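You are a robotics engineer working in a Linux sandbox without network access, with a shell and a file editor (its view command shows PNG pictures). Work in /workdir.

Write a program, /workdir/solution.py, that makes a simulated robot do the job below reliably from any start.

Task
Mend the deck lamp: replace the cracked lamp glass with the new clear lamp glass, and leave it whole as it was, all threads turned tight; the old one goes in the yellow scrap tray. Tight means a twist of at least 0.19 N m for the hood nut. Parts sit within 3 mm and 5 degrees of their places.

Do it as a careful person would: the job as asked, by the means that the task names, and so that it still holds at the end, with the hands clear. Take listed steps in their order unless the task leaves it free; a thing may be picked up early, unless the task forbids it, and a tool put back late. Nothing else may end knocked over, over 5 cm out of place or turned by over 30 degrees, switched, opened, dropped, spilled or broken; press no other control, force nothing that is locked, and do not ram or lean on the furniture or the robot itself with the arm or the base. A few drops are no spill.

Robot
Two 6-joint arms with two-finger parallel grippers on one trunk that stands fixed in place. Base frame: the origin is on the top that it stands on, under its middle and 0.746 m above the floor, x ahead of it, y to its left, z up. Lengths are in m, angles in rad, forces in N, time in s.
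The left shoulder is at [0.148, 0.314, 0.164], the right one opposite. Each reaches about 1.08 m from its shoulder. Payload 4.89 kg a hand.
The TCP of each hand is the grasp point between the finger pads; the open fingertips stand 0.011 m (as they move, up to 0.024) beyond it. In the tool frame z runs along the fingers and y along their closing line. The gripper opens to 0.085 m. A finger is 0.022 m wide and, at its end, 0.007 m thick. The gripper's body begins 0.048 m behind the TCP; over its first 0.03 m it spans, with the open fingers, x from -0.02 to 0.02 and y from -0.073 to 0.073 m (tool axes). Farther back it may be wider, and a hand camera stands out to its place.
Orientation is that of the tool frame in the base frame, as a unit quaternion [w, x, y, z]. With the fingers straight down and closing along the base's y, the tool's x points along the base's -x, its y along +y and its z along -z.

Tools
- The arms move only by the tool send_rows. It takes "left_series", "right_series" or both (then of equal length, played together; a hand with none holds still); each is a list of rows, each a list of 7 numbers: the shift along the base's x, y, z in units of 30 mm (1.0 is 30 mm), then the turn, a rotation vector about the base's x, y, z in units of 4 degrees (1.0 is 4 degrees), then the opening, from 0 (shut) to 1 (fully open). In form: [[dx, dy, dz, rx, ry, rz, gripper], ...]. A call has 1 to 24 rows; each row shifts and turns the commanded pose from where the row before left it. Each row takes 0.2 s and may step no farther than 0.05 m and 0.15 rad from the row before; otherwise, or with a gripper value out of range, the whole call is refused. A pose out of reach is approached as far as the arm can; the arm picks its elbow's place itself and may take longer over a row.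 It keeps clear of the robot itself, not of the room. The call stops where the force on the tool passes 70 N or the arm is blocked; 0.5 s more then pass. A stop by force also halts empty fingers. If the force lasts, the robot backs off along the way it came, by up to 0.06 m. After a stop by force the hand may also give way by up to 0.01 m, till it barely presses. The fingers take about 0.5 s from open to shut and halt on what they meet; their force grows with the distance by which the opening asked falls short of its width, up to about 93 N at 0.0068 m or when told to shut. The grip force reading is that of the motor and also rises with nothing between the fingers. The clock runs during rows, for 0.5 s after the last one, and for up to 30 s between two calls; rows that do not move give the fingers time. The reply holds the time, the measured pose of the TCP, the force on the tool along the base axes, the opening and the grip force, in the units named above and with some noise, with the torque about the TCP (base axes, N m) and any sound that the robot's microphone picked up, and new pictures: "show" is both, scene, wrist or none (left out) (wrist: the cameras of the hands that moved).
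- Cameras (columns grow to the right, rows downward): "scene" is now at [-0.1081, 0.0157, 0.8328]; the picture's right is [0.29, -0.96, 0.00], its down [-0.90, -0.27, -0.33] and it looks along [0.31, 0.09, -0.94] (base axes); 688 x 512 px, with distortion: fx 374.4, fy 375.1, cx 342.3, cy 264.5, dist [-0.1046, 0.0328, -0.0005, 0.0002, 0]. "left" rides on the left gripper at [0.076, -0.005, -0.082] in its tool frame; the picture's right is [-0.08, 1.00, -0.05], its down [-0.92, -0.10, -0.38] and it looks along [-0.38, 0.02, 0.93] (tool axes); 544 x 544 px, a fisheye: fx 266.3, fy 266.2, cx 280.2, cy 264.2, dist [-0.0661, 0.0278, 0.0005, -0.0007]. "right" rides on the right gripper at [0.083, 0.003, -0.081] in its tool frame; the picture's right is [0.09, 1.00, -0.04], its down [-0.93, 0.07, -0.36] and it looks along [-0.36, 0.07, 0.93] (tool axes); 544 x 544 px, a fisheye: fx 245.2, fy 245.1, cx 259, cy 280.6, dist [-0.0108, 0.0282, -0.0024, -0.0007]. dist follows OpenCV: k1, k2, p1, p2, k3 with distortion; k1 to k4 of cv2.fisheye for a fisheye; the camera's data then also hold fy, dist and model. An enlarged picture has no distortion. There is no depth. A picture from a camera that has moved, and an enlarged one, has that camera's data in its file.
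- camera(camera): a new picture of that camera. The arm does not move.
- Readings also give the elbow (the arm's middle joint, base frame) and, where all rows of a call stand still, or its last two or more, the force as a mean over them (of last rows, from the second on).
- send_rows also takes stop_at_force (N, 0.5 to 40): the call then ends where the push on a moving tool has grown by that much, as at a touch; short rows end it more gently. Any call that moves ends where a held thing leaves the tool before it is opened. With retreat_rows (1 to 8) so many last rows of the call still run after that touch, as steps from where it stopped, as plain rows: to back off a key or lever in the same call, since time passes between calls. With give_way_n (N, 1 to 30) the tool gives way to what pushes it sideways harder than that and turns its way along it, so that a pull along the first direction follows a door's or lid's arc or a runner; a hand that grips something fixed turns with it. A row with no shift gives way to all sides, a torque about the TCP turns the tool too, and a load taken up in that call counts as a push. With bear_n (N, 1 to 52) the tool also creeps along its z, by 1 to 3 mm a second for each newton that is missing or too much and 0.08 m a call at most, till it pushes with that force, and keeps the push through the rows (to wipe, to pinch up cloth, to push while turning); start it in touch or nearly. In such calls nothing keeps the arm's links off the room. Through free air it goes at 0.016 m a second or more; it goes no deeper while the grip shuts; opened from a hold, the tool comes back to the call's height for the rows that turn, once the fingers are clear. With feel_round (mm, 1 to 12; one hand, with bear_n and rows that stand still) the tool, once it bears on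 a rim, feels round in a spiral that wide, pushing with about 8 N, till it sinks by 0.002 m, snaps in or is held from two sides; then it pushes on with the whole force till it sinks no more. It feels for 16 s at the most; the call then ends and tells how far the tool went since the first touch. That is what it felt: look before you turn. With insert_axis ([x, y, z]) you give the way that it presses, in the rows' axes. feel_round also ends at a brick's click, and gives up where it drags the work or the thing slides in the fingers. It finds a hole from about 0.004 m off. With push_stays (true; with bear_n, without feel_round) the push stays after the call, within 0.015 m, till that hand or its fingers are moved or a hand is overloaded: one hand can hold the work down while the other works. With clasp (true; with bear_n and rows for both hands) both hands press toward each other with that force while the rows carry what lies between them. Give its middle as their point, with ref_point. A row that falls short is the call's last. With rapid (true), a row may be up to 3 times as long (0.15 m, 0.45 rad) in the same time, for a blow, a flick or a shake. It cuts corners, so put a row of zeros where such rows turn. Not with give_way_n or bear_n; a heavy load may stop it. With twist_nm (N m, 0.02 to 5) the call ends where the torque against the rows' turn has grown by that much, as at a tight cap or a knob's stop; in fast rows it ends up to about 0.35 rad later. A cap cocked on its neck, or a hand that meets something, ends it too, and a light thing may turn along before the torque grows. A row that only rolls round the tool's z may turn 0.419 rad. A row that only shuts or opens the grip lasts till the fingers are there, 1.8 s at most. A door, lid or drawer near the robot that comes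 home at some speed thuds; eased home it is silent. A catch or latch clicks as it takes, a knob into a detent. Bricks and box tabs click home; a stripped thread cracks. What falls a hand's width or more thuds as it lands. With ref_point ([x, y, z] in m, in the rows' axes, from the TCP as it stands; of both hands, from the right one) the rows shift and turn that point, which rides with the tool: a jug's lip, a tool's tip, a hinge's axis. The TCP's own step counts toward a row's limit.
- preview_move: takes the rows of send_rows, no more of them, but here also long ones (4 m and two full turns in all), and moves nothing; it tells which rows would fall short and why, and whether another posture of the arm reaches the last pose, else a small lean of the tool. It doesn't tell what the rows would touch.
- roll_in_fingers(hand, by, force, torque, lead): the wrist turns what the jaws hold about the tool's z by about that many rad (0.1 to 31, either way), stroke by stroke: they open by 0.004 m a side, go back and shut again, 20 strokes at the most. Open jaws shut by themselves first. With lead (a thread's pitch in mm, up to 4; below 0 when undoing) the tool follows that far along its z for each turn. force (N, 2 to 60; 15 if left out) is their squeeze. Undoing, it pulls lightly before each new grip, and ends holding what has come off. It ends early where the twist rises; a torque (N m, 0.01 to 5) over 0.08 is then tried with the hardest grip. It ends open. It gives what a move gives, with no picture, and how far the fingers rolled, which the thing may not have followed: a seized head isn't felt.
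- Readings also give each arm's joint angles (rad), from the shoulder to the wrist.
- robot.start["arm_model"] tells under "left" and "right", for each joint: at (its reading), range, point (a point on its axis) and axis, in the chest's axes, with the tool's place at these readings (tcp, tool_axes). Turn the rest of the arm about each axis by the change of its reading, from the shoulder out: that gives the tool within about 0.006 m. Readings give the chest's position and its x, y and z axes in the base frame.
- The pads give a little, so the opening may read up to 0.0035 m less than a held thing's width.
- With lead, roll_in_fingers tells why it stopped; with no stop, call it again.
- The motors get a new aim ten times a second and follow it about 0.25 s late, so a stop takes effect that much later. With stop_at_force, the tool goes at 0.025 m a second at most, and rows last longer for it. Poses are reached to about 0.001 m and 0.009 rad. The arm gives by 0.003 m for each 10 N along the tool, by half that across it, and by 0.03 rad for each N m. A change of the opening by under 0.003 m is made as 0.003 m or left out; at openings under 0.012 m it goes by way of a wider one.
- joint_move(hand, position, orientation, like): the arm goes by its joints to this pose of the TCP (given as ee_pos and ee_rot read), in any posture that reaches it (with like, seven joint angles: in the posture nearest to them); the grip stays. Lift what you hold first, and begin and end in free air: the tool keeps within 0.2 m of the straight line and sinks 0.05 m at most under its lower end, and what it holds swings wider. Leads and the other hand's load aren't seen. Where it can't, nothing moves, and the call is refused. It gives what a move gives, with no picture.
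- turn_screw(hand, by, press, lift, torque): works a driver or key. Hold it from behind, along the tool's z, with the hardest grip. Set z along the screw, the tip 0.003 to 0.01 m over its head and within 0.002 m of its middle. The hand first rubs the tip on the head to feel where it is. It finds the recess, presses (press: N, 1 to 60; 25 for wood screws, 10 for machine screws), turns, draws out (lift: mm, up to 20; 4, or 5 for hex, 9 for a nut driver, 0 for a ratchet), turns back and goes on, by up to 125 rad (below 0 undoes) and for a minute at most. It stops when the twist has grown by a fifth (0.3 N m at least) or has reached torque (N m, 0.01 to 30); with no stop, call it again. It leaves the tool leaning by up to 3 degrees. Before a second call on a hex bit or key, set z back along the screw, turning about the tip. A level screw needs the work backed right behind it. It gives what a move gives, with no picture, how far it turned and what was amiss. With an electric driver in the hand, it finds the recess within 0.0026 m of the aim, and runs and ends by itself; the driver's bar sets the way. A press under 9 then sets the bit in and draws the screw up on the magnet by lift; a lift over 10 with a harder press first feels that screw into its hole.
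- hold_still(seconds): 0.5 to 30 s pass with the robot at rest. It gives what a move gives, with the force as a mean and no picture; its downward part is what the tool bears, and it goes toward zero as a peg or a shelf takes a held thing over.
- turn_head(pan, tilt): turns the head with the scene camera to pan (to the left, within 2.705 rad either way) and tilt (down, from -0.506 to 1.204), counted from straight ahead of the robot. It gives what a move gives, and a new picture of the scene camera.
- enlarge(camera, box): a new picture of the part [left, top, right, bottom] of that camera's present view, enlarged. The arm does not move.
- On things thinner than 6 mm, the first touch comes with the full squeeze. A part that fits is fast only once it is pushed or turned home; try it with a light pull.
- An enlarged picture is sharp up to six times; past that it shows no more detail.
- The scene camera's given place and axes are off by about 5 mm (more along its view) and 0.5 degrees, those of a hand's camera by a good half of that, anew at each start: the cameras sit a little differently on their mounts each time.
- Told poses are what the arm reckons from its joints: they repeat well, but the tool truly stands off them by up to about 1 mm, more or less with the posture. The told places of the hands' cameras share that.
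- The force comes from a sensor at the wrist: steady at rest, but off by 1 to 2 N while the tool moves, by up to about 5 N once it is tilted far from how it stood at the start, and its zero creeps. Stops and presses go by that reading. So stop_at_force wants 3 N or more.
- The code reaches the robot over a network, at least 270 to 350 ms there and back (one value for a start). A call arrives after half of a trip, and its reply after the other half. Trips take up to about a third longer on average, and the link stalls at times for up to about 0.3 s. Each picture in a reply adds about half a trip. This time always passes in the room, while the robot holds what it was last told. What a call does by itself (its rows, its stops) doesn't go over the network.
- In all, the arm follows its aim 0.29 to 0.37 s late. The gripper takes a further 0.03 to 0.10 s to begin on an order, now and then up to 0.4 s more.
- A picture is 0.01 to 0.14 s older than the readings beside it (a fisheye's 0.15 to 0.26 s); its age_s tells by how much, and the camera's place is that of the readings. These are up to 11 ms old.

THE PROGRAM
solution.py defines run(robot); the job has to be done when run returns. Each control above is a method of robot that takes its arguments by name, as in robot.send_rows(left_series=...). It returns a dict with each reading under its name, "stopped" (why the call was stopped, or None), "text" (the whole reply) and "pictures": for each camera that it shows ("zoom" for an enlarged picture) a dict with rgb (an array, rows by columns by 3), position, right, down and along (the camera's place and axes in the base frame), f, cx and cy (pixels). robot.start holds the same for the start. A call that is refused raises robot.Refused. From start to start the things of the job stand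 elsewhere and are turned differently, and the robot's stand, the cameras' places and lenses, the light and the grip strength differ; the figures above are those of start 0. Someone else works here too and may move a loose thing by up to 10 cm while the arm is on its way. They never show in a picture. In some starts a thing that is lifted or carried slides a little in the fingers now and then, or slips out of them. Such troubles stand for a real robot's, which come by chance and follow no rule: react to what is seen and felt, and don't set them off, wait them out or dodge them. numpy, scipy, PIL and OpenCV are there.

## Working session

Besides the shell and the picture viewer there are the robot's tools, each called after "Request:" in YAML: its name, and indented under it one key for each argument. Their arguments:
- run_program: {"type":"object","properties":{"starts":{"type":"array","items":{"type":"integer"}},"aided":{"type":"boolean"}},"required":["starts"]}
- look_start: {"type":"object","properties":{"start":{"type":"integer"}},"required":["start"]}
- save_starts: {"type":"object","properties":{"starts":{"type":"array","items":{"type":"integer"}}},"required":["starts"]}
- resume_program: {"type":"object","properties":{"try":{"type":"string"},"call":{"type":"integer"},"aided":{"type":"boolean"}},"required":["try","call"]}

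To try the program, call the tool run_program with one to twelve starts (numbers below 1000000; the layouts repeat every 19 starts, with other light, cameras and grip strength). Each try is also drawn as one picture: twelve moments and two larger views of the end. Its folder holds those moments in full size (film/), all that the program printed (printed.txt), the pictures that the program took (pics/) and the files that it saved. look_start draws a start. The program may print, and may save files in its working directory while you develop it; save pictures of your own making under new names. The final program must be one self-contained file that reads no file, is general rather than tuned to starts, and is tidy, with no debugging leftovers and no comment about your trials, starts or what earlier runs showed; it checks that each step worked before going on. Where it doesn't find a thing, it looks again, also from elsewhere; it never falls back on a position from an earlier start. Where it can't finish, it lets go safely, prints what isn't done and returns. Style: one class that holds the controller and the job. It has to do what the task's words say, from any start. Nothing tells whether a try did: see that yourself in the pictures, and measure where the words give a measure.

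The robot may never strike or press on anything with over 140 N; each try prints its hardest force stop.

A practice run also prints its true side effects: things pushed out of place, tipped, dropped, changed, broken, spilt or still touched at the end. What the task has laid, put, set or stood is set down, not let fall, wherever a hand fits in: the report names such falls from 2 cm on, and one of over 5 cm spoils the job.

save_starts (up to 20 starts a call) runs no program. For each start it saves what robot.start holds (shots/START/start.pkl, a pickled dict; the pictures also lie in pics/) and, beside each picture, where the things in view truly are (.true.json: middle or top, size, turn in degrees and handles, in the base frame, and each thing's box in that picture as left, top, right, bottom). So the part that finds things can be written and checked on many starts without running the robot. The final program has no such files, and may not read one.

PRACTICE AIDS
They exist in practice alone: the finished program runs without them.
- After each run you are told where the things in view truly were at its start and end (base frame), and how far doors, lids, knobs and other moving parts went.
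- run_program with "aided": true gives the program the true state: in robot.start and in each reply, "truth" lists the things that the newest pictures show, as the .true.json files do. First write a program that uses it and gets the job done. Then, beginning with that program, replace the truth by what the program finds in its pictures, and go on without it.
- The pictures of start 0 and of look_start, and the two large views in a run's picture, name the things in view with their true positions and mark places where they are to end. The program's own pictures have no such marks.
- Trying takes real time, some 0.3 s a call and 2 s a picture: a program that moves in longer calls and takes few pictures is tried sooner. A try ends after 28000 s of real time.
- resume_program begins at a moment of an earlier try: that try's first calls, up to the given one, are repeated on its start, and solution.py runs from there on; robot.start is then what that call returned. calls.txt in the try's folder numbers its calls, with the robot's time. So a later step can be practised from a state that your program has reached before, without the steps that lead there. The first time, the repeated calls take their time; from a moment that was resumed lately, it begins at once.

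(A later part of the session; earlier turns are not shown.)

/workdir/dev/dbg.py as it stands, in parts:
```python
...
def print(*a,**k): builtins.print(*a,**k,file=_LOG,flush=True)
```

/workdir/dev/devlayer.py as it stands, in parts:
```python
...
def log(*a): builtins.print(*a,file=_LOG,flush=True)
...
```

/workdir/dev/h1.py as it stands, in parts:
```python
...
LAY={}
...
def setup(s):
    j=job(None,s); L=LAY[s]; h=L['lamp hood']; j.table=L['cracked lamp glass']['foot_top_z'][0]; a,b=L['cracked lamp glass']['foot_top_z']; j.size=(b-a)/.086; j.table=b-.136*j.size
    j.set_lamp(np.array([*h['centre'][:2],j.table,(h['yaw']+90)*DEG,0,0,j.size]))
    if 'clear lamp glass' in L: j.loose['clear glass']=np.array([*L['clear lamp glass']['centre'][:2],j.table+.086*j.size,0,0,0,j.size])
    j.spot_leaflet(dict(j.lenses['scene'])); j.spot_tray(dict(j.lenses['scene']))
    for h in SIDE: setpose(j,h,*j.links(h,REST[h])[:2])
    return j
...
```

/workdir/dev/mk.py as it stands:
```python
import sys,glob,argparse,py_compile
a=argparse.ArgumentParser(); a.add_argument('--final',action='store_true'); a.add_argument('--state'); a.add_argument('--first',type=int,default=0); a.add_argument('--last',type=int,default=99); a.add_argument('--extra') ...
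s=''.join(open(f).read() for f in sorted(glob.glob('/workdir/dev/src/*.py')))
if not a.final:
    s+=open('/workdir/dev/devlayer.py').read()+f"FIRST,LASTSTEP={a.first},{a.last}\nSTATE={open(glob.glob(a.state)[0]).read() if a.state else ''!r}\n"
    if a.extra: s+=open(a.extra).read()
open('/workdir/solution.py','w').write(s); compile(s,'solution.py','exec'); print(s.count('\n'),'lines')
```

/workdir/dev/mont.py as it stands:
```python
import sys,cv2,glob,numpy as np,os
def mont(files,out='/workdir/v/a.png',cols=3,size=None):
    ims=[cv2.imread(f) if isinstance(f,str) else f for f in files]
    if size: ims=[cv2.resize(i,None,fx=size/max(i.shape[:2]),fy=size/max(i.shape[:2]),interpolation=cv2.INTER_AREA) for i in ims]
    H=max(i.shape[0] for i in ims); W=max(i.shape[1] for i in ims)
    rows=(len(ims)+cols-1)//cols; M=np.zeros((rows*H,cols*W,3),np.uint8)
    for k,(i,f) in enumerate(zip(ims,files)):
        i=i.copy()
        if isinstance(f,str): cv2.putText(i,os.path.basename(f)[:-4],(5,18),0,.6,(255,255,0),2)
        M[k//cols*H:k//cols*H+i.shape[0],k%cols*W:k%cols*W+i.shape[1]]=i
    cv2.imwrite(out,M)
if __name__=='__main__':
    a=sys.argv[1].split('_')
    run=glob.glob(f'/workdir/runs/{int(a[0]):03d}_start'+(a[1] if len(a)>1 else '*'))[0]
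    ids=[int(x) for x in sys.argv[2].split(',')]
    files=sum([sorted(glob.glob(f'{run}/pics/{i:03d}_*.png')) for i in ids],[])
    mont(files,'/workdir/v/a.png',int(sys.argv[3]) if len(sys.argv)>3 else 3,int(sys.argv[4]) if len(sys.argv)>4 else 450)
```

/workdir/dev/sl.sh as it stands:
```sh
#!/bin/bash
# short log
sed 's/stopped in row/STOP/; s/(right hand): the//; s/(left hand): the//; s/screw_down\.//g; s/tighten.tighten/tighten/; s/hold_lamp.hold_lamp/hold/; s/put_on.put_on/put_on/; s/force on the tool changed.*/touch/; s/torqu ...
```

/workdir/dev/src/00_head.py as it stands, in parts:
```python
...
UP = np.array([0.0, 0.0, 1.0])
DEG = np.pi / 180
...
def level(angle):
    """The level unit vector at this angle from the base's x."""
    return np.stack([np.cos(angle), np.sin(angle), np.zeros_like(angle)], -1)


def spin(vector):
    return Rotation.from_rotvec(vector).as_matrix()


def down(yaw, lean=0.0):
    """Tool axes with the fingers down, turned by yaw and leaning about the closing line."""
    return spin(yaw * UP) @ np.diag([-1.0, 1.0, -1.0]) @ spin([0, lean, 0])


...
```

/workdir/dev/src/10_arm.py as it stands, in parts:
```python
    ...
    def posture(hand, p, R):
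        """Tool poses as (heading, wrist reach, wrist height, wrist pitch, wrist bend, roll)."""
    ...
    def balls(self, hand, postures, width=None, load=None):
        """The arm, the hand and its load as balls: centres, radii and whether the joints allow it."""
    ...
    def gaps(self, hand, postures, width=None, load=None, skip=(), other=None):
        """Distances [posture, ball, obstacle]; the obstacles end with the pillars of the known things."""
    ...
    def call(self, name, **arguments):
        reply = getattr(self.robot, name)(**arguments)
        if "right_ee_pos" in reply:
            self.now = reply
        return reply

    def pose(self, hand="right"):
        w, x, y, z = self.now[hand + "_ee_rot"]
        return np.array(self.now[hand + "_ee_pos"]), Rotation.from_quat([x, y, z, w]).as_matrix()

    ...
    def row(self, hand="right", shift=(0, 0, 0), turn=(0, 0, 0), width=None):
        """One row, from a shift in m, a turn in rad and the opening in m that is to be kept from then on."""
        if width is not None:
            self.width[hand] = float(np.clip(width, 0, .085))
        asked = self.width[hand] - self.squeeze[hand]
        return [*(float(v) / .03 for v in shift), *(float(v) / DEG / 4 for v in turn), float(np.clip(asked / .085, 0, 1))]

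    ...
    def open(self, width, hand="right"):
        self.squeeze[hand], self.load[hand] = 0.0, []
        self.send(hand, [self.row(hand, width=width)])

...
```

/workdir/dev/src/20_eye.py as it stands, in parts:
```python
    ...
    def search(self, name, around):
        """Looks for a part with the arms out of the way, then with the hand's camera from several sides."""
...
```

```bash
cd /workdir/runs; awk '/^=== 9/,0' 030_start19/log.txt | ../dev/sl.sh | head -70; echo; awk '/^=== 9/,0' 030_start31/log.txt | ../dev/sl.sh | head -30
```

```text
=== 9 put on the clear glass
247 [569] surround.open r p[359.3 -286.4 541.6] y-0.1 F[ 0.2 1.3 -0.2] T-0.01 w67.2 g0 
248 [575] surround.travel r p[60.9 273.8 129.9] y28.5 F[0.5 1.3 0. ] T0.0 w67.2 g0 
249 [576] surround.travel r p[23.0 291.1 111.8] y30.1 F[ 0.5 1. -0.5] T0.02 w67.2 g0 
250 FIND GLASS r ok 0.88 [23.3 290.7 69.2] d[-0.2 0.3 -0.0] err[0.3 -0.3 -0.8] y-46 t0
251 [578] surround.travel r p[23.0 290.8 103.6] y30.1 F[0.4 1.4 0. ] T0.02 w66.8 g0 
252 [579] surround.line.shift r p[23.4 291.0 94.7] y30.1 F[0.2 1.1 0.1] T0.03 w66.8 g0 
 >> right hand out of reach, approached as far as the arm can: row 3 (row 3: the arm would meet the robot's body; short by 0.005 m and 0.0 rad)
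253 FIND GLASS r ok 0.84 [23.2 290.9 69.0] d[-0.0 0.2 -0.3] err[0.2 -0.1 -1.0] y-46 t0
254 [581] lift r p[23.4 291.0 94.8] y30.1 F[ 0.2 1.1 -0. ] T0.04 w48.0 g0 
255 [582] lift.line.shift r p[23.4 291.0 94.8] y30.1 F[0.2 1.3 0. ] T0.04 w48.0 g0 
256 [584] lift.open r p[23.4 291.0 94.8] y30.1 F[ 0.2 1.2 -0. ] T0.03 w62.8 g0 
257 [585] surround.open r p[23.4 291.0 94.8] y30.1 F[ 0.2 1.2 -0. ] T0.03 w67.2 g0 
258 [586] surround.travel r p[23.1 291.2 111.5] y30.1 F[ 0.5 1.3 -0.8] T-0.01 w67.2 g0 
259 FIND GLASS r ok 0.87 [23.4 290.9 68.9] d[0.1 0.2 -0.3] err[0.4 -0.1 -1.1] y-46 t0
260 [588] surround.travel r p[23.1 290.9 103.2] y30.1 F[ 0. 1.4 -0.1] T0.02 w66.8 g0 
261 [590] surround.line.shift r p[23.2 291.1 94.8] y30.1 F[0.4 1.2 0.3] T0.02 w66.8 g0 
 >> right hand out of reach, approached as far as the arm can: row 3 (row 3: the arm would meet the robot's body; short by 0.005 m and 0.0 rad)
262 FIND GLASS r ok 0.82 [23.2 290.8 68.9] d[-0.2 -0.1 -0.0] err[0.2 -0.2 -1.1] y-46 t0
263 [592] lift r p[23.2 291.1 94.9] y30.1 F[0.4 1.3 0.2] T0.01 w48.0 g0 
264 [593] lift.line.shift r p[23.2 291.0 95.8] y30.1 F[0.2 1.1 0.1] T0.01 w48.0 g0 
265 [594] lift.open r p[23.2 291.0 95.8] y30.1 F[0.2 1.1 0.1] T0.01 w62.8 g0 
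266 [595] surround.open r p[23.2 291.0 95.8] y30.1 F[0.2 1.1 0.1] T0.01 w66.8 g0 
267 [596] surround.travel r p[23.3 291.3 111.2] y30.1 F[ 0.4 1.2 -0.2] T0.0 w66.8 g0 
268 FIND GLASS r ok 0.88 [23.2 290.9 69.2] d[-0.2 -0.0 0.3] err[0.2 -0.1 -0.8] y-46 t0
269 [598] surround.travel r p[23.2 291.0 103.3] y30.1 F[ 0.1 0.9 -0.2] T0.02 w66.8 g0 
270 [600] surround.line.shift r p[23.5 290.8 94.8] y30.1 F[0.2 1.1 0.5] T0.03 w66.8 g0 
 >> right hand out of reach, approached as far as the arm can: row 3 (row 3: the arm would meet the robot's body; short by 0.005 m and 0.0 rad)
271 FIND GLASS r ok 0.82 [23.0 291.2 68.9] d[-0.2 0.3 -0.3] err[-0.0 0.2 -1.1] y-46 t0
272 [602] lift r p[23.5 290.8 94.9] y30.1 F[0.2 1.1 0.4] T0.02 w48.0 g0 
273 [603] lift.line.shift r p[23.3 291.1 95.7] y30.1 F[0.2 1.4 0.1] T0.0 w48.0 g0 
274 [604] lift.open r p[23.3 291.1 95.6] y30.1 F[0.2 1.4 0.1] T-0.01 w62.8 g0 
275 [605] surround.open r p[23.3 291.1 95.6] y30.1 F[0.2 1.4 0.1] T-0.01 w66.8 g0 
276 [606] surround.travel r p[23.2 291.1 111.3] y30.1 F[ 0.1 1.2 -0.4] T-0.02 w66.8 g0 
277 FIND GLASS r ok 0.88 [23.2 290.9 69.1] d[0.0 0.0 -0.1] err[0.2 -0.1 -0.9] y-46 t0
278 [608] surround.travel r p[23.1 291.4 103.6] y30.1 F[ 0.5 1.1 -0.1] T0.01 w66.8 g0 
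279 [610] surround.line.shift r p[23.0 291.5 94.5] y30.1 F[ 0.1 0.8 -0.1] T0.01 w66.8 g0 
 >> right hand out of reach, approached as far as the arm can: row 3 (row 3: the arm would meet the robot's body; short by 0.005 m and 0.0 rad)
280 FIND GLASS r ok 0.84 [23.2 291.1 69.1] d[-0.0 0.2 0.0] err[0.2 0.1 -0.9] y-46 t0
281 [612] lift r p[23.0 291.5 94.6] y30.1 F[ 0.2 0.9 -0. ] T0.02 w48.0 g0 
282 [613] lift.line.shift r p[22.9 291.3 96.0] y30.1 F[0.3 1.1 0.3] T0.0 w48.0 g0 
283 [614] lift.open r p[22.9 291.3 95.9] y30.1 F[0.3 1. 0.1] T0.0 w62.8 g0 
284 [616] surround.open r p[22.9 291.3 95.9] y30.1 F[0.3 1. 0.1] T-0.01 w66.8 g0 
285 [617] surround.travel r p[23.0 291.3 111.2] y30.1 F[-0.1 1. -0.6] T0.0 w66.8 g0 
286 FIND GLASS r ok 0.88 [23.0 291.1 68.9] d[-0.3 0.2 -0.2] err[-0.0 0.1 -1.1] y-46 t0
287 [618] surround.travel r p[22.9 291.2 102.8] y30.1 F[ 0.5 1. -0.2] T0.0 w66.8 g0 
288 [620] surround.line.shift r p[23.0 291.4 94.7] y30.1 F[ 0.2 1.3 -0.3] T-0.02 w66.8 g0 
 >> right hand out of reach, approached as far as the arm can: row 3 (row 3: the arm would meet the robot's body; short by 0.005 m and 0.0 rad)
289 FIND GLASS r ok 0.84 [23.1 291.0 69.3] d[0.1 -0.2 0.4] err[0.1 -0.0 -0.7] y-46 t0
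290 [622] lift r p[23.1 291.4 94.8] y30.1 F[ 0.3 1.2 -0.1] T-0.02 w48.0 g0 
291 [623] lift.line.shift r p[23.1 291.4 94.8] y30.1 F[ 0.3 1.2 -0.1] T-0.01 w48.0 g0 
292 [624] lift.open r p[23.1 291.3 95.9] y30.1 F[ 0.2 1.1 -0.1] T0.0 w62.8 g0 
Traceback (most recent call last):
 File "solution.py", line 1283, in run
 step()
 ~~~~^^
 File "solution.py", line 1365, in run
 def run(): log(f'=== {i} {t}'); self.dump(f's{i}'); s()
 ~^^
 File "solution.py", line 1229, in fit
 self.bring(name, self.put_on)
 ~~~~~~~~~~^^^^^^^^^^^^^^^^^^^
 File "solution.py", line 976, in bring
 raise RuntimeError(f"the {name} could not be moved")
RuntimeError: the clear glass could not be moved

293 [626] let_go.let_go.lift_hand.open r p[23.1 291.3 95.9] y30.1 F[ 0.1 1. -0.1] T-0.02 w70.8 g0 
294 [629] let_go.let_go.lift_hand.shift r p[23.1 291.6 155.4] y30.1 F[ 0.4 1. -0.2] T-0.01 w70.8 g0 

=== 9 put on the clear glass
242 [567] surround.open r p[360.0 -286.6 542.4] y0.2 F[0.1 0.5 0.2] T-0.02 w66.9 g0 
243 [573] surround.travel r p[140.0 276.9 148.9] y144.3 F[0.4 0.3 0.7] T-0.01 w66.9 g0 
244 [574] surround.travel r p[107.5 295.2 112.0] y150.2 F[0.4 0.4 0.9] T-0.01 w66.9 g0 
245 FIND GLASS r ok 0.84 [108.1 297.5 70.4] d[0.4 2.2 -0.3] err[1.1 0.5 -0.6] y-59 t0
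246 [576] surround.travel r p[107.8 297.6 103.5] y150.2 F[0.2 0.4 0.6] T-0.02 w66.9 g0 
247 [578] surround.line.shift r p[108.0 297.6 94.5] y150.2 F[ 0. -0.1 0.7] T-0.02 w66.9 g0 
 >> right hand out of reach, approached as far as the arm can: row 3 (row 3: the arm would meet the robot's body; short by 0.004 m and 0.0 rad)
248 FIND GLASS r ok 0.81 [107.8 297.1 70.7] d[-0.3 -0.4 0.2] err[0.8 0.1 -0.3] y-59 t0
249 [580] lift r p[107.9 297.5 94.5] y150.2 F[0.1 0. 0.8] T-0.02 w47.7 g0 
250 [581] lift.line.shift r p[108.0 297.5 94.5] y150.2 F[0.2 0.1 1. ] T-0.01 w47.7 g0 
251 [582] lift.open r p[107.9 297.5 94.5] y150.2 F[0.2 0. 0.8] T-0.02 w62.9 g0 
252 [584] surround.open r p[108.0 297.5 94.5] y150.2 F[0.2 0. 0.8] T-0.01 w66.3 g0 
253 [585] surround.travel r p[107.9 297.4 112.6] y150.2 F[0.3 0.3 0.1] T-0.03 w66.3 g0 
254 FIND GLASS r ok 0.84 [107.9 297.4 70.7] d[-0.3 -0.1 0.2] err[0.9 0.4 -0.3] y-59 t0
255 [587] surround.travel r p[107.9 297.3 104.9] y150.2 F[0.5 0.7 1. ] T-0.02 w66.3 g0 
256 [588] surround.line.shift r p[107.9 297.2 94.0] y150.2 F[0. 0.4 0.9] T0.0 w66.3 g0 
 >> right hand out of reach, approached as far as the arm can: row 3 (row 3: the arm would meet the robot's body; short by 0.004 m and 0.0 rad)
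257 FIND GLASS r ok 0.80 [108.0 297.2 70.5] d[0.1 -0.1 -0.2] err[1.0 0.2 -0.5] y-59 t0
258 [590] lift r p[107.9 297.2 94.0] y150.2 F[0.1 0.4 1. ] T-0.01 w47.7 g1 
259 [592] lift.line.shift r p[107.7 297.2 94.7] y150.2 F[-0.3 0.3 0.8] T-0.01 w47.7 g0 
260 [593] lift.open r p[107.8 297.3 94.7] y150.2 F[0. 0.5 0.7] T-0.01 w62.3 g0 
261 [594] surround.open r p[107.8 297.3 94.7] y150.2 F[0. 0.5 0.8] T-0.01 w66.3 g0 
262 [595] surround.travel r p[107.7 297.1 113.4] y150.2 F[0. 0.1 0.2] T-0.02 w66.3 g0 
263 FIND GLASS r ok 0.84 [107.9 297.3 70.6] d[0.1 -0.1 -0.0] err[0.9 0.3 -0.4] y-59 t0
264 [597] surround.travel r p[107.7 297.3 104.8] y150.2 F[-0.1 0.5 0.8] T-0.02 w66.3 g0 
265 [599] surround.line.shift r p[107.9 297.1 93.9] y150.2 F[0.1 0.4 1. ] T-0.03 w66.3 g0 
 >> right hand out of reach, approached as far as the arm can: row 4 (row 4: the arm would meet the robot's body; short by 0.005 m and 0.0 rad)
266 FIND GLASS r ok 0.80 [107.9 297.3 70.9] d[-0.1 -0.0 0.2] err[0.9 0.3 -0.1] y-59 t0
267 [601] lift r p[107.9 297.1 93.9] y150.2 F[0.2 0.4 0.9] T-0.03 w47.7 g0 
```

```bash
cd /workdir/runs; ls 030_start19 | head -30; ls 030_start19/film; ls 030_start19/pics | tail -30; cat ../dev/ol.py ../dev/h1.py ../dev/fm.py
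```

```text
calls.txt
f0005.jpg
f0007.jpg
f0008.jpg
f0010.jpg
f0011.jpg
f0013.jpg
f0014.jpg
f0018.jpg
f0020.jpg
f0021.jpg
f0023.jpg
f0025.jpg
f0026.jpg
f0028.jpg
f0029.jpg
f0036.jpg
f0037.jpg
f0038.jpg
f0042.jpg
f0045.jpg
f0052.jpg
f0055.jpg
f0056.jpg
f0060.jpg
f0061.jpg
f0070.jpg
f0073.jpg
f0079.jpg
f0086.jpg
00_0s.png
01_21s.png
02_51s.png
03_71s.png
04_113s.png
05_142s.png
06_212s.png
07_266s.png
08_371s.png
09_464s.png
10_596s.png
11_629s.png
275_zoom.json
275_zoom.png
276_right.json
276_right.png
285_scene.json
285_scene.png
286_zoom.json
286_zoom.png
287_zoom.json
287_zoom.png
291_zoom.json
291_zoom.png
294_zoom.json
294_zoom.png
300_zoom.json
300_zoom.png
303_zoom.json
303_zoom.png
310_zoom.json
310_zoom.png
313_zoom.json
313_zoom.png
319_zoom.json
319_zoom.png
322_zoom.json
322_zoom.png
328_zoom.json
328_zoom.png
331_zoom.json
331_zoom.png
"""offline helper: load a state dump + poses"""
import pickle,base64,zlib,glob,numpy as np,sys
src=''.join(open(f).read() for f in sorted(glob.glob('/workdir/dev/src/*.py')))
exec(src)
np.set_printoptions(precision=4, suppress=True, linewidth=170)
class FR: pass
def job(state=None,start=0):
    r=FR(); r.start=pickle.load(open(f'/workdir/shots/{start}/start.pkl','rb')); j=LampJob(r); j.now=dict(j.now)
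    if state: j.__dict__.update(pickle.loads(zlib.decompress(base64.b64decode(open(glob.glob(state)[0]).read()))))
    return j
def setpose(j,hand,p,R):
    x,y,z,w=Rotation.from_matrix(R).as_quat(); j.now[hand+'_ee_pos']=np.array(p); j.now[hand+'_ee_rot']=[w,x,y,z]
from ol import *
import json
LAY={}
for s in list(range(9))+list(range(10,19)):
    T=sum([json.load(open(f)) if isinstance(json.load(open(f)),list) else json.load(open(f))['things'] for f in glob.glob(f'/workdir/shots/{s}/pics/*.true.json')],[])
    LAY[s]={t['name']:t for t in T}
def setup(s):
    j=job(None,s); L=LAY[s]; h=L['lamp hood']; j.table=L['cracked lamp glass']['foot_top_z'][0]; a,b=L['cracked lamp glass']['foot_top_z']; j.size=(b-a)/.086; j.table=b-.136*j.size
    j.set_lamp(np.array([*h['centre'][:2],j.table,(h['yaw']+90)*DEG,0,0,j.size]))
    if 'clear lamp glass' in L: j.loose['clear glass']=np.array([*L['clear lamp glass']['centre'][:2],j.table+.086*j.size,0,0,0,j.size])
    j.spot_leaflet(dict(j.lenses['scene'])); j.spot_tray(dict(j.lenses['scene']))
    for h in SIDE: setpose(j,h,*j.links(h,REST[h])[:2])
    return j
NAMES=['base']*3+['sh']*3+['upper']*10+['elbow']*3+['fore']*10+['w1']*4+['w2']*2+['w3']*5+['hand']*30
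if __name__=='__main__':
  for s in LAY:
    j=setup(s); H=j.holds(); lamp=j.lamp()
    if not H: print(s,'none'); continue
    b,rb,_=j.balls('left',j.posture('left',*H[0]),0)
    work=[(tip + rise * UP, down(lamp[3] + yaw * DEG)) for tip in j.posts for yaw in range(42, 139, 24) for rise in (.01, .05)]
    a,ra,_=j.balls('right',j.posture('right',np.array([p for p,_ in work]),np.array([R for _,R in work])),.034)
    D=(np.linalg.norm(a[:,:,None]-b,axis=-1)-ra[:,None]-rb).min(0); o={}
    for i in range(len(ra)):
        for m in range(len(rb)): k=NAMES[i]+'-L'+NAMES[m]; o[k]=min(o.get(k,1),D[i,m])
    print(s,lamp[:2],j.posture('left',*H[0]).round(2),[(k,int(v*1000)) for k,v in sorted(o.items(),key=lambda x:x[1])[:4]])
import sys,glob
from mont import mont
a=sys.argv[1].split('_'); run=f'/workdir/runs/{int(a[0]):03d}_start{a[1]}'
mont([f'{run}/f{int(i):04d}.jpg' for i in sys.argv[2].split(',')],'/workdir/v/a.png',int(sys.argv[3]) if len(sys.argv)>3 else 3,int(sys.argv[4]) if len(sys.argv)>4 else 450)
```

View /workdir/runs/030_start19/film/10_596s.png

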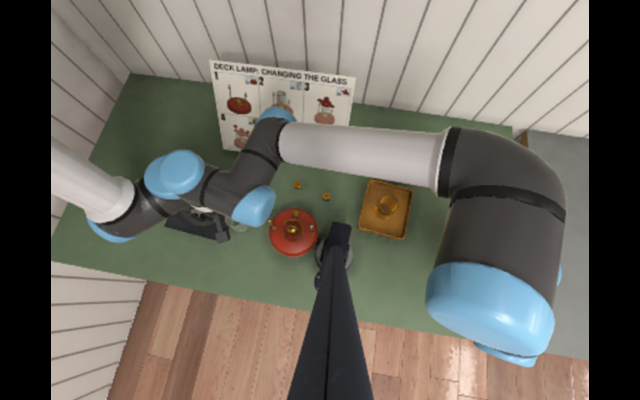

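```bash
cd /workdir/runs; tail -75 030_start19/calls.txt | head -30 | cut -c1-160; cd ../dev; python3 - <<'E'
from h1 import *
for s in LAY:
    L=LAY[s]
    if 'clear lamp glass' in L:
        c=np.array(L['clear lamp glass']['centre']); d=c[:2]-[.06,.42]; l=np.array(L['lamp hood']['centre'][:2])
        print(s,c.round(3),np.linalg.norm(d).round(3),np.degrees(np.arctan2(d[1],d[0])).round(),L['clear lamp glass']['foot_top_z'],'lamp',l, np.linalg.norm(l-c[:2]).round(3))
    else: print(s,'hidden')
E
```

```text
220 518.9 s send_rows
221 521.2 s send_rows
222 522.5 s send_rows
223 524.3 s send_rows
224 525.6 s send_rows
225 529.8 s send_rows
226 530.1 s enlarge
227 531.6 s send_rows
228 534.1 s send_rows
229 534.4 s enlarge
230 536.1 s send_rows
231 538.0 s send_rows
232 539.8 s send_rows
233 544.0 s send_rows
234 544.4 s enlarge
235 545.0 s camera
236 546.3 s send_rows
237 549.2 s send_rows
238 551.4 s send_rows
239 552.8 s send_rows
240 554.5 s send_rows
241 558.1 s send_rows
242 560.2 s send_rows
243 565.7 s send_rows
244 566.0 s camera
245 566.4 s enlarge
246 567.6 s enlarge
247 569.0 s send_rows
248 575.0 s send_rows
249 576.1 s send_rows
0 [0.023 0.291 0.032] 0.134 -106.0 [-0.006, 0.07] lamp [0.023 0.153] 0.138
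1 [0.157 0.331 0.039] 0.132 -43.0 [-0.002, 0.08] lamp [0.164 0.126] 0.205
2 [0.262 0.318 0.037] 0.226 -27.0 [-0.002, 0.077] lamp [0.137 0.129] 0.227
3 [0.142 0.208 0.04 ] 0.227 -69.0 [-0.002, 0.082] lamp [0.137 0.054] 0.154
4 [0.187 0.347 0.041] 0.146 -30.0 [-0.002, 0.084] lamp [0.145 0.147] 0.204
5 [0.076 0.186 0.034] 0.235 -86.0 [-0.005, 0.073] lamp [0.142 0.046] 0.155
6 [0.172 0.339 0.04 ] 0.138 -36.0 [-0.004, 0.083] lamp [0.134 0.138] 0.205
7 [0.075 0.229 0.033] 0.192 -86.0 [-0.004, 0.07] lamp [0.138 0.04 ] 0.199
8 [0.116 0.224 0.038] 0.204 -74.0 [-0.003, 0.079] lamp [0.139 0.039] 0.186
10 [0.237 0.158 0.037] 0.316 -56.0 [-0.001, 0.074] lamp [0.151 0.033] 0.152
11 [0.199 0.217 0.032] 0.246 -56.0 [-0.01, 0.073] lamp [0.15  0.027] 0.196
12 [0.107 0.297 0.033] 0.132 -69.0 [-0.005, 0.071] lamp [0.136 0.151] 0.149
13 [0.186 0.341 0.036] 0.149 -32.0 [-0.007, 0.078] lamp [0.14  0.142] 0.204
14 [0.082 0.29  0.029] 0.132 -80.0 [-0.009, 0.067] lamp [0.14  0.143] 0.158
15 [0.183 0.341 0.037] 0.146 -33.0 [-0.002, 0.076] lamp [0.108 0.149] 0.206
16 [0.213 0.354 0.032] 0.167 -23.0 [-0.007, 0.072] lamp [0.091 0.142] 0.245
17 [0.211 0.318 0.036] 0.182 -34.0 [-0.007, 0.079] lamp [0.156 0.121] 0.205
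18 [0.196 0.318 0.038] 0.17 -37.0 [-0.005, 0.081] lamp [0.142 0.121] 0.204
```

```bash
cd /workdir/dev; cat > x_probe.py <<'E'
def post(self):
    import re
    self.open(.067)
    out=[]
    p0,R0=self.pose()
    def probe(r,ang,yaw,lean=0):
        p=np.array([.06,.42,0])+r*level(ang*DEG); R=down(yaw*DEG)
        if lean: R=spin(lean*DEG*level((ang+90)*DEG))@R
        t=Rotation.from_matrix(R@R0.T).as_rotvec()
        mid=np.array([.25,0,.3]); top=p+.16*UP
        rows=[self.row(shift=mid-p0,turn=t/2),self.row(shift=top-mid,turn=t/2)]+[self.row(shift=-.006*UP)]*20
        rep=self.call('preview_move',right_series=rows)
        s=[l for l in rep['text'].split('\n') if 'short' in l]
        return ' '.join(s)
    log(probe(.134,-106,30))
    for ang in (-106,-69,-40):
        for r in (.126,.134,.145):
            for yaw in (0,30,60,90,120,150,179):
                s=probe(r,ang,yaw); m=re.search(r'\(row (\d+): ([^;]*); short by ([0-9.]*)',s)
                log('P',ang,r,yaw,(160-6*(int(m[1])-2)+1000*float(m[3]),m[2]) if m else s[:200])
    for ang in (-106,-69):
        for lean in (10,20):
            for yaw in (30,60,90,120,150):
                s=probe(.13,ang,yaw,lean); m=re.search(r'\(row (\d+): ([^;]*); short by ([0-9.]*)',s)
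                log('PL',ang,lean,yaw,(160-6*(int(m[1])-2)+1000*float(m[3]),m[2]) if m else s[:200])
E
python3 mk.py --last 3 --extra x_probe.py
```

```text
1401 lines
```

Request:
run_program:
  starts: [7]

```text
start 7: the program ran to its end; ended at 94 s after 119 calls; force stops 0; side effects: none; picture: runs/031_start7/film.png
truly, at the start (base frame, m): clear lamp glass middle [0.075, 0.229, 0.033], turned -85.0 degrees; lamp hood middle [0.138, 0.04, 0.135], turned -94.0 degrees; hood nut middle [0.142, 0.094, 0.125], turned -94.0 degrees; hood nut middle [0.134, -0.014, 0.125], turned -94.0 degrees; cracked lamp glass middle [0.138, 0.04, 0.076], turned -94.0 degrees; yellow scrap tray top [0.057, -0.234, -0.001], turned -96.0 degrees
truly, at the end (base frame, m): clear lamp glass middle [0.075, 0.229, 0.033], turned -85.0 degrees; lamp hood middle [0.138, 0.04, 0.135], turned -94.0 degrees; hood nut middle [0.142, 0.094, 0.125], turned -94.0 degrees; hood nut middle [0.134, -0.014, 0.125], turned -94.0 degrees; cracked lamp glass middle [0.138, 0.04, 0.076], turned -94.0 degrees; yellow scrap tray top [0.057, -0.234, -0.001], turned -96.0 degrees
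The lamp is mended and the cracked glass is in the tray.
```

```bash
cd /workdir/runs; awk '/^=== 99/,0' 031_start7/log.txt | sed "s/the arm would meet//" | cut -c1-400
```

```text
=== 99 post
35 [68] <lambda>.post.open r p[359.6 -285.0 541.9] y-0.1 [ 0.3 -0.1] F[-0.   0.6 -0.3] T-0.01 w67.1 g0 
right hand would fall short: row 14, 15, 16, 17, 18, 19, 20, 21, 22 (row 14:  the robot's body; short by 0.008 m and 0.0 rad; no clear posture reaches the last pose from here)
P -106 0.126 0 (177.0, ' the other arm')
P -106 0.126 30 (145.0, ' the other arm')
P -106 0.126 60 (116.0, ' the other arm')
P -106 0.126 90 (114.0, ' the other arm')
P -106 0.126 120 (99.0, " the robot's body")
P -106 0.126 150 (172.0, ' the other arm')
P -106 0.126 179 (175.0, ' the other arm')
P -106 0.134 0 (168.0, ' the other arm')
P -106 0.134 30 (96.0, " the robot's body")
P -106 0.134 60 (91.0, ' the other arm')
P -106 0.134 90 (90.0, ' the other arm')
P -106 0.134 120 (57.0, " the robot's body")
P -106 0.134 150 (164.0, ' the other arm')
P -106 0.134 179 (166.0, ' the other arm')
P -106 0.145 0 (139.0, ' the other arm')
P -106 0.145 30 (48.0, " the robot's body")
P -106 0.145 60 
P -106 0.145 90 
P -106 0.145 120 
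P -106 0.145 150 (138.0, ' the other arm')
P -106 0.145 179 (138.0, ' the other arm')
P -69 0.126 0 (164.0, ' the other arm')
P -69 0.126 30 (167.0, ' the other arm')
P -69 0.126 60 (149.0, ' the other arm')
P -69 0.126 90 (102.0, ' the other arm')
P -69 0.126 120 (101.0, ' the other arm')
P -69 0.126 150 (95.0, " the robot's body")
P -69 0.126 179 (164.0, ' the other arm')
P -69 0.134 0 (154.0, ' the other arm')
P -69 0.134 30 (159.0, ' the other arm')
P -69 0.134 60 (55.0, " the robot's body")
P -69 0.134 90 
P -69 0.134 120 
P -69 0.134 150 (92.0, " the robot's body")
P -69 0.134 179 (153.0, ' the other arm')
P -69 0.145 0 (87.0, " the robot's body")
P -69 0.145 30 (114.0, ' the other arm')
P -69 0.145 60 (49.0, " the robot's body")
P -69 0.145 90 
P -69 0.145 120 
P -69 0.145 150 
P -69 0.145 179 (87.0, " the robot's body")
P -40 0.126 0 (106.0, ' the other arm')
P -40 0.126 30 (166.0, ' the other arm')
P -40 0.126 60 (167.0, ' the other arm')
P -40 0.126 90 (139.0, ' the other arm')
P -40 0.126 120 (101.0, ' the other arm')
P -40 0.126 150 (99.0, ' the other arm')
P -40 0.126 179 (75.0, ' the other arm')
P -40 0.134 0 (89.0, ' the other arm')
P -40 0.134 30 (153.0, ' the other arm')
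P -40 0.134 60 (157.0, ' the other arm')
P -40 0.134 90 (95.0, " the robot's body")
P -40 0.134 120 
P -40 0.134 150 
P -40 0.134 179 (44.0, " the robot's body")
P -40 0.145 0 
P -40 0.145 30 (54.0, " the robot's body")
P -40 0.145 60 (94.0, ' the other arm')
P -40 0.145 90 (51.0, " the robot's body")
P -40 0.145 120 
P -40 0.145 150 
P -40 0.145 179 
PL -106 10 30 (92.0, " the robot's body")
PL -106 10 60 
PL -106 10 90 
PL -106 10 120 (91.0, " the robot's body")
PL -106 10 150 (153.0, ' the other arm')
PL -106 20 30 (87.0, " the robot's body")
PL -106 20 60 
PL -106 20 90 
PL -106 20 120 (85.0, " the robot's body")
PL -106 20 150 (118.0, ' the other arm')
PL -69 10 30 (144.0, ' the other arm')
PL -69 10 60 (46.0, " the robot's body")
PL -69 10 90 
PL -69 10 120 
PL -69 10 150 (90.0, " the robot's body")
PL -69 20 30 (82.0, " the robot's body")
PL -69 20 60 (80.0, " the robot's body")
PL -69 20 90 
PL -69 20 120 
PL -69 20 150 (84.0, " the robot's body")
```

```bash
cd /workdir/dev; cat > h5.py <<'E'
from h1 import *
import re
j=setup(7); j.posts=None; j.tray=None; j.loose={}
for l in open('../runs/031_start7/log.txt'):
    if not l.startswith('P'): continue
    w=l.split(); ang=float(w[1]); yaw=float(w[3]); r,lean=(float(w[2]),0) if w[0]=='P' else (.13,float(w[2]))
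    m=re.search(r'\(([0-9.]+), ',l); z=float(m[1])/1000 if m else .04; kind='-' if not m else 'body' if 'body' in l else 'arm'
    p=np.array([.06,.42,z])+r*level(ang*DEG); R=spin(lean*DEG*level((ang+90)*DEG))@down(yaw*DEG)
    c,rad,_=j.balls('right',j.posture('right',p,R),.067,[])
    G=j.gaps('right',j.posture('right',p,R)[None],.067,[])[0]
    o=[]
    for RR,H in ((.075,.06),(.075,.08),(.075,.1),(.085,.06)):
        b,a=np.linalg.norm(c[:,:2]-[.06,.42],axis=1)-RR,c[:,2]-H
        o.append((np.hypot(np.maximum(b,0),np.maximum(a,0))+np.minimum(np.maximum(a,b),0)-rad).min())
    print(kind,w[:4],int(z*1000),'arm %.0f (%d)'%(G[:,1].min()*1000,G[:,1].argmin()),(np.array(o)*1000).round())
E
python3 h5.py | sort
```

```text
- ['P', '-106', '0.145', '120'] 40 arm 23 (46) [23. 18. 14. 13.]
- ['P', '-106', '0.145', '60'] 40 arm 17 (43) [49. 37. 20. 39.]
- ['P', '-106', '0.145', '90'] 40 arm 18 (43) [47. 37. 21. 37.]
- ['P', '-40', '0.134', '120'] 40 arm 8 (43) [33. 31. 15. 23.]
- ['P', '-40', '0.134', '150'] 40 arm 5 (43) [42. 32. 14. 32.]
- ['P', '-40', '0.145', '0'] 40 arm 5 (41) [27. 23. 19. 17.]
- ['P', '-40', '0.145', '120'] 40 arm 19 (43) [44. 38. 22. 34.]
- ['P', '-40', '0.145', '150'] 40 arm 16 (43) [52. 36. 20. 42.]
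- ['P', '-40', '0.145', '179'] 40 arm 29 (46) [28. 24. 20. 18.]
- ['P', '-69', '0.134', '120'] 40 arm 5 (43) [42. 32. 13. 33.]
- ['P', '-69', '0.134', '90'] 40 arm 9 (43) [32. 30. 15. 23.]
- ['P', '-69', '0.145', '120'] 40 arm 16 (43) [53. 36. 20. 43.]
- ['P', '-69', '0.145', '150'] 40 arm 29 (46) [28. 24. 20. 18.]
- ['P', '-69', '0.145', '90'] 40 arm 19 (43) [43. 38. 22. 33.]
- ['PL', '-106', '10', '60'] 40 arm 19 (43) [38. 38. 26. 28.]
- ['PL', '-106', '10', '90'] 40 arm 19 (43) [37. 37. 26. 27.]
- ['PL', '-106', '20', '60'] 40 arm 36 (43) [37. 37. 37. 27.]
- ['PL', '-106', '20', '90'] 40 arm 37 (43) [36. 36. 36. 26.]
- ['PL', '-69', '10', '120'] 40 arm 18 (43) [41. 41. 25. 31.]
- ['PL', '-69', '10', '90'] 40 arm 21 (43) [34. 33. 27. 24.]
- ['PL', '-69', '20', '120'] 40 arm 35 (43) [40. 40. 39. 30.]
- ['PL', '-69', '20', '90'] 40 arm 38 (43) [33. 33. 33. 23.]
arm ['P', '-106', '0.126', '0'] 177 arm -0 (49) [98. 79. 59. 97.]
arm ['P', '-106', '0.126', '150'] 172 arm -2 (50) [93. 74. 54. 92.]
arm ['P', '-106', '0.126', '179'] 175 arm -1 (50) [96. 77. 57. 95.]
arm ['P', '-106', '0.126', '30'] 145 arm 12 (45) [70. 52. 35. 67.]
arm ['P', '-106', '0.126', '60'] 116 arm 1 (43) [55. 43. 36. 49.]
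arm ['P', '-106', '0.126', '90'] 114 arm 1 (43) [53. 41. 34. 46.]
arm ['P', '-106', '0.134', '0'] 168 arm 5 (47) [91. 72. 53. 89.]
arm ['P', '-106', '0.134', '150'] 164 arm 3 (48) [87. 68. 49. 85.]
arm ['P', '-106', '0.134', '179'] 166 arm 4 (48) [89. 70. 51. 87.]
arm ['P', '-106', '0.134', '60'] 91 arm 6 (43) [48. 43. 41. 38.]
arm ['P', '-106', '0.134', '90'] 90 arm 7 (43) [46. 42. 39. 37.]
arm ['P', '-106', '0.145', '0'] 139 arm 10 (45) [68. 51. 36. 64.]
arm ['P', '-106', '0.145', '150'] 138 arm 9 (46) [67. 50. 35. 63.]
arm ['P', '-106', '0.145', '179'] 138 arm 9 (46) [67. 50. 36. 63.]
arm ['P', '-40', '0.126', '0'] 106 arm -9 (41) [38. 25. 20. 32.]
arm ['P', '-40', '0.126', '120'] 101 arm 0 (43) [43. 34. 32. 35.]
arm ['P', '-40', '0.126', '150'] 99 arm -3 (43) [46. 39. 38. 38.]
arm ['P', '-40', '0.126', '179'] 75 arm 11 (44) [21. 17. 10. 12.]
arm ['P', '-40', '0.126', '30'] 166 arm -1 (47) [88. 68. 49. 86.]
arm ['P', '-40', '0.126', '60'] 167 arm -4 (47) [88. 69. 49. 87.]
arm ['P', '-40', '0.126', '90'] 139 arm 5 (45) [64. 46. 29. 61.]
arm ['P', '-40', '0.134', '0'] 89 arm -6 (41) [33. 28. 19. 24.]
arm ['P', '-40', '0.134', '30'] 153 arm 3 (47) [77. 58. 40. 75.]
arm ['P', '-40', '0.134', '60'] 157 arm 0 (47) [80. 61. 43. 78.]
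arm ['P', '-40', '0.145', '60'] 94 arm 6 (45) [32. 25. 12. 25.]
arm ['P', '-69', '0.126', '0'] 164 arm -1 (47) [86. 66. 47. 84.]
arm ['P', '-69', '0.126', '120'] 101 arm -3 (43) [48. 40. 38. 40.]
arm ['P', '-69', '0.126', '179'] 164 arm -1 (48) [86. 66. 47. 84.]
arm ['P', '-69', '0.126', '30'] 167 arm -5 (47) [88. 69. 49. 87.]
arm ['P', '-69', '0.126', '60'] 149 arm 7 (47) [73. 54. 37. 70.]
arm ['P', '-69', '0.126', '90'] 102 arm 1 (43) [43. 33. 31. 35.]
arm ['P', '-69', '0.134', '0'] 154 arm 3 (47) [78. 59. 41. 76.]
arm ['P', '-69', '0.134', '179'] 153 arm 4 (48) [77. 59. 41. 75.]
arm ['P', '-69', '0.134', '30'] 159 arm 0 (47) [82. 63. 45. 80.]
arm ['P', '-69', '0.145', '30'] 114 arm 4 (45) [46. 32. 25. 41.]
arm ['PL', '-106', '10', '150'] 153 arm 6 (50) [81. 62. 43. 79.]
arm ['PL', '-106', '20', '150'] 118 arm 14 (48) [53. 35. 18. 51.]
arm ['PL', '-69', '10', '30'] 144 arm 4 (47) [72. 53. 34. 70.]
body ['P', '-106', '0.126', '120'] 99 arm 5 (46) [30. 19. 15. 24.]
body ['P', '-106', '0.134', '120'] 57 arm 12 (46) [20. 12.  8. 12.]
body ['P', '-106', '0.134', '30'] 96 arm 15 (45) [35. 27. 20. 27.]
body ['P', '-106', '0.145', '30'] 48 arm 24 (45) [26. 22. 19. 17.]
body ['P', '-40', '0.134', '179'] 44 arm 18 (46) [19. 15. 11.  9.]
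body ['P', '-40', '0.134', '90'] 95 arm 10 (45) [32. 23. 16. 25.]
body ['P', '-40', '0.145', '30'] 54 arm 8 (45) [15.  8.  2.  7.]
body ['P', '-40', '0.145', '90'] 51 arm 19 (45) [23. 19. 14. 14.]
body ['P', '-69', '0.126', '150'] 95 arm 10 (43) [30. 21. 17. 23.]
body ['P', '-69', '0.134', '150'] 92 arm 18 (43) [35. 29. 21. 27.]
body ['P', '-69', '0.134', '60'] 55 arm 8 (45) [15.  8.  3.  8.]
body ['P', '-69', '0.145', '0'] 87 arm 11 (45) [31. 24. 11. 22.]
body ['P', '-69', '0.145', '179'] 87 arm 11 (46) [31. 24. 12. 22.]
body ['P', '-69', '0.145', '60'] 49 arm 19 (45) [22. 18. 14. 13.]
body ['PL', '-106', '10', '120'] 91 arm 22 (46) [30. 21. 20. 23.]
body ['PL', '-106', '10', '30'] 92 arm 23 (45) [31. 22. 21. 24.]
body ['PL', '-106', '20', '120'] 85 arm 28 (50) [29. 20. 20. 22.]
body ['PL', '-106', '20', '30'] 87 arm 30 (49) [31. 21. 21. 24.]
body ['PL', '-69', '10', '150'] 90 arm 27 (46) [32. 24. 23. 24.]
body ['PL', '-69', '10', '60'] 46 arm 17 (45) [15.  9.  8.  7.]
body ['PL', '-69', '20', '150'] 84 arm 34 (50) [30. 23. 23. 23.]
body ['PL', '-69', '20', '30'] 82 arm 11 (49) [21.  9.  8. 16.]
body ['PL', '-69', '20', '60'] 80 arm 25 (49) [24. 17. 17. 17.]
```

```bash
cd /workdir; grep -rl "push_stays" --include=*.py --include=*.txt . | head; grep -rh "push_stays" --include=*.py . | head; grep -rhi "push stays\|insert_axis\|keeps pushing\|push.*stay" runs/*/printed.txt runs/*/log.txt | cut -c1-250 | sort | uniq -c | head; ls dev
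```

```text
base.py
dbg.py
devlayer.py
e1.py
e2.py
e3.py
e4.py
e5.py
e6.py
e7.py
e8.py
ed.py
fit_self.py
fm.py
geo.py
h1.py
h2.py
h3.py
h4.py
h5.py
kin.py
last.sh
lg.py
m1.py
m2.py
m3.py
m4.py
m5.py
m6.py
m7.py
mk.py
mont.py
off.py
ol.py
ov.py
p.py
probe2.pkl
self.npz
sl.sh
src
t.py
t_hold.py
t_hold2.py
t_route.py
vt.py
x1.py
x2.py
x3.py
x4.py
x5.py
x6.py
x7.py
x8.py
x_base.py
x_probe.py
```

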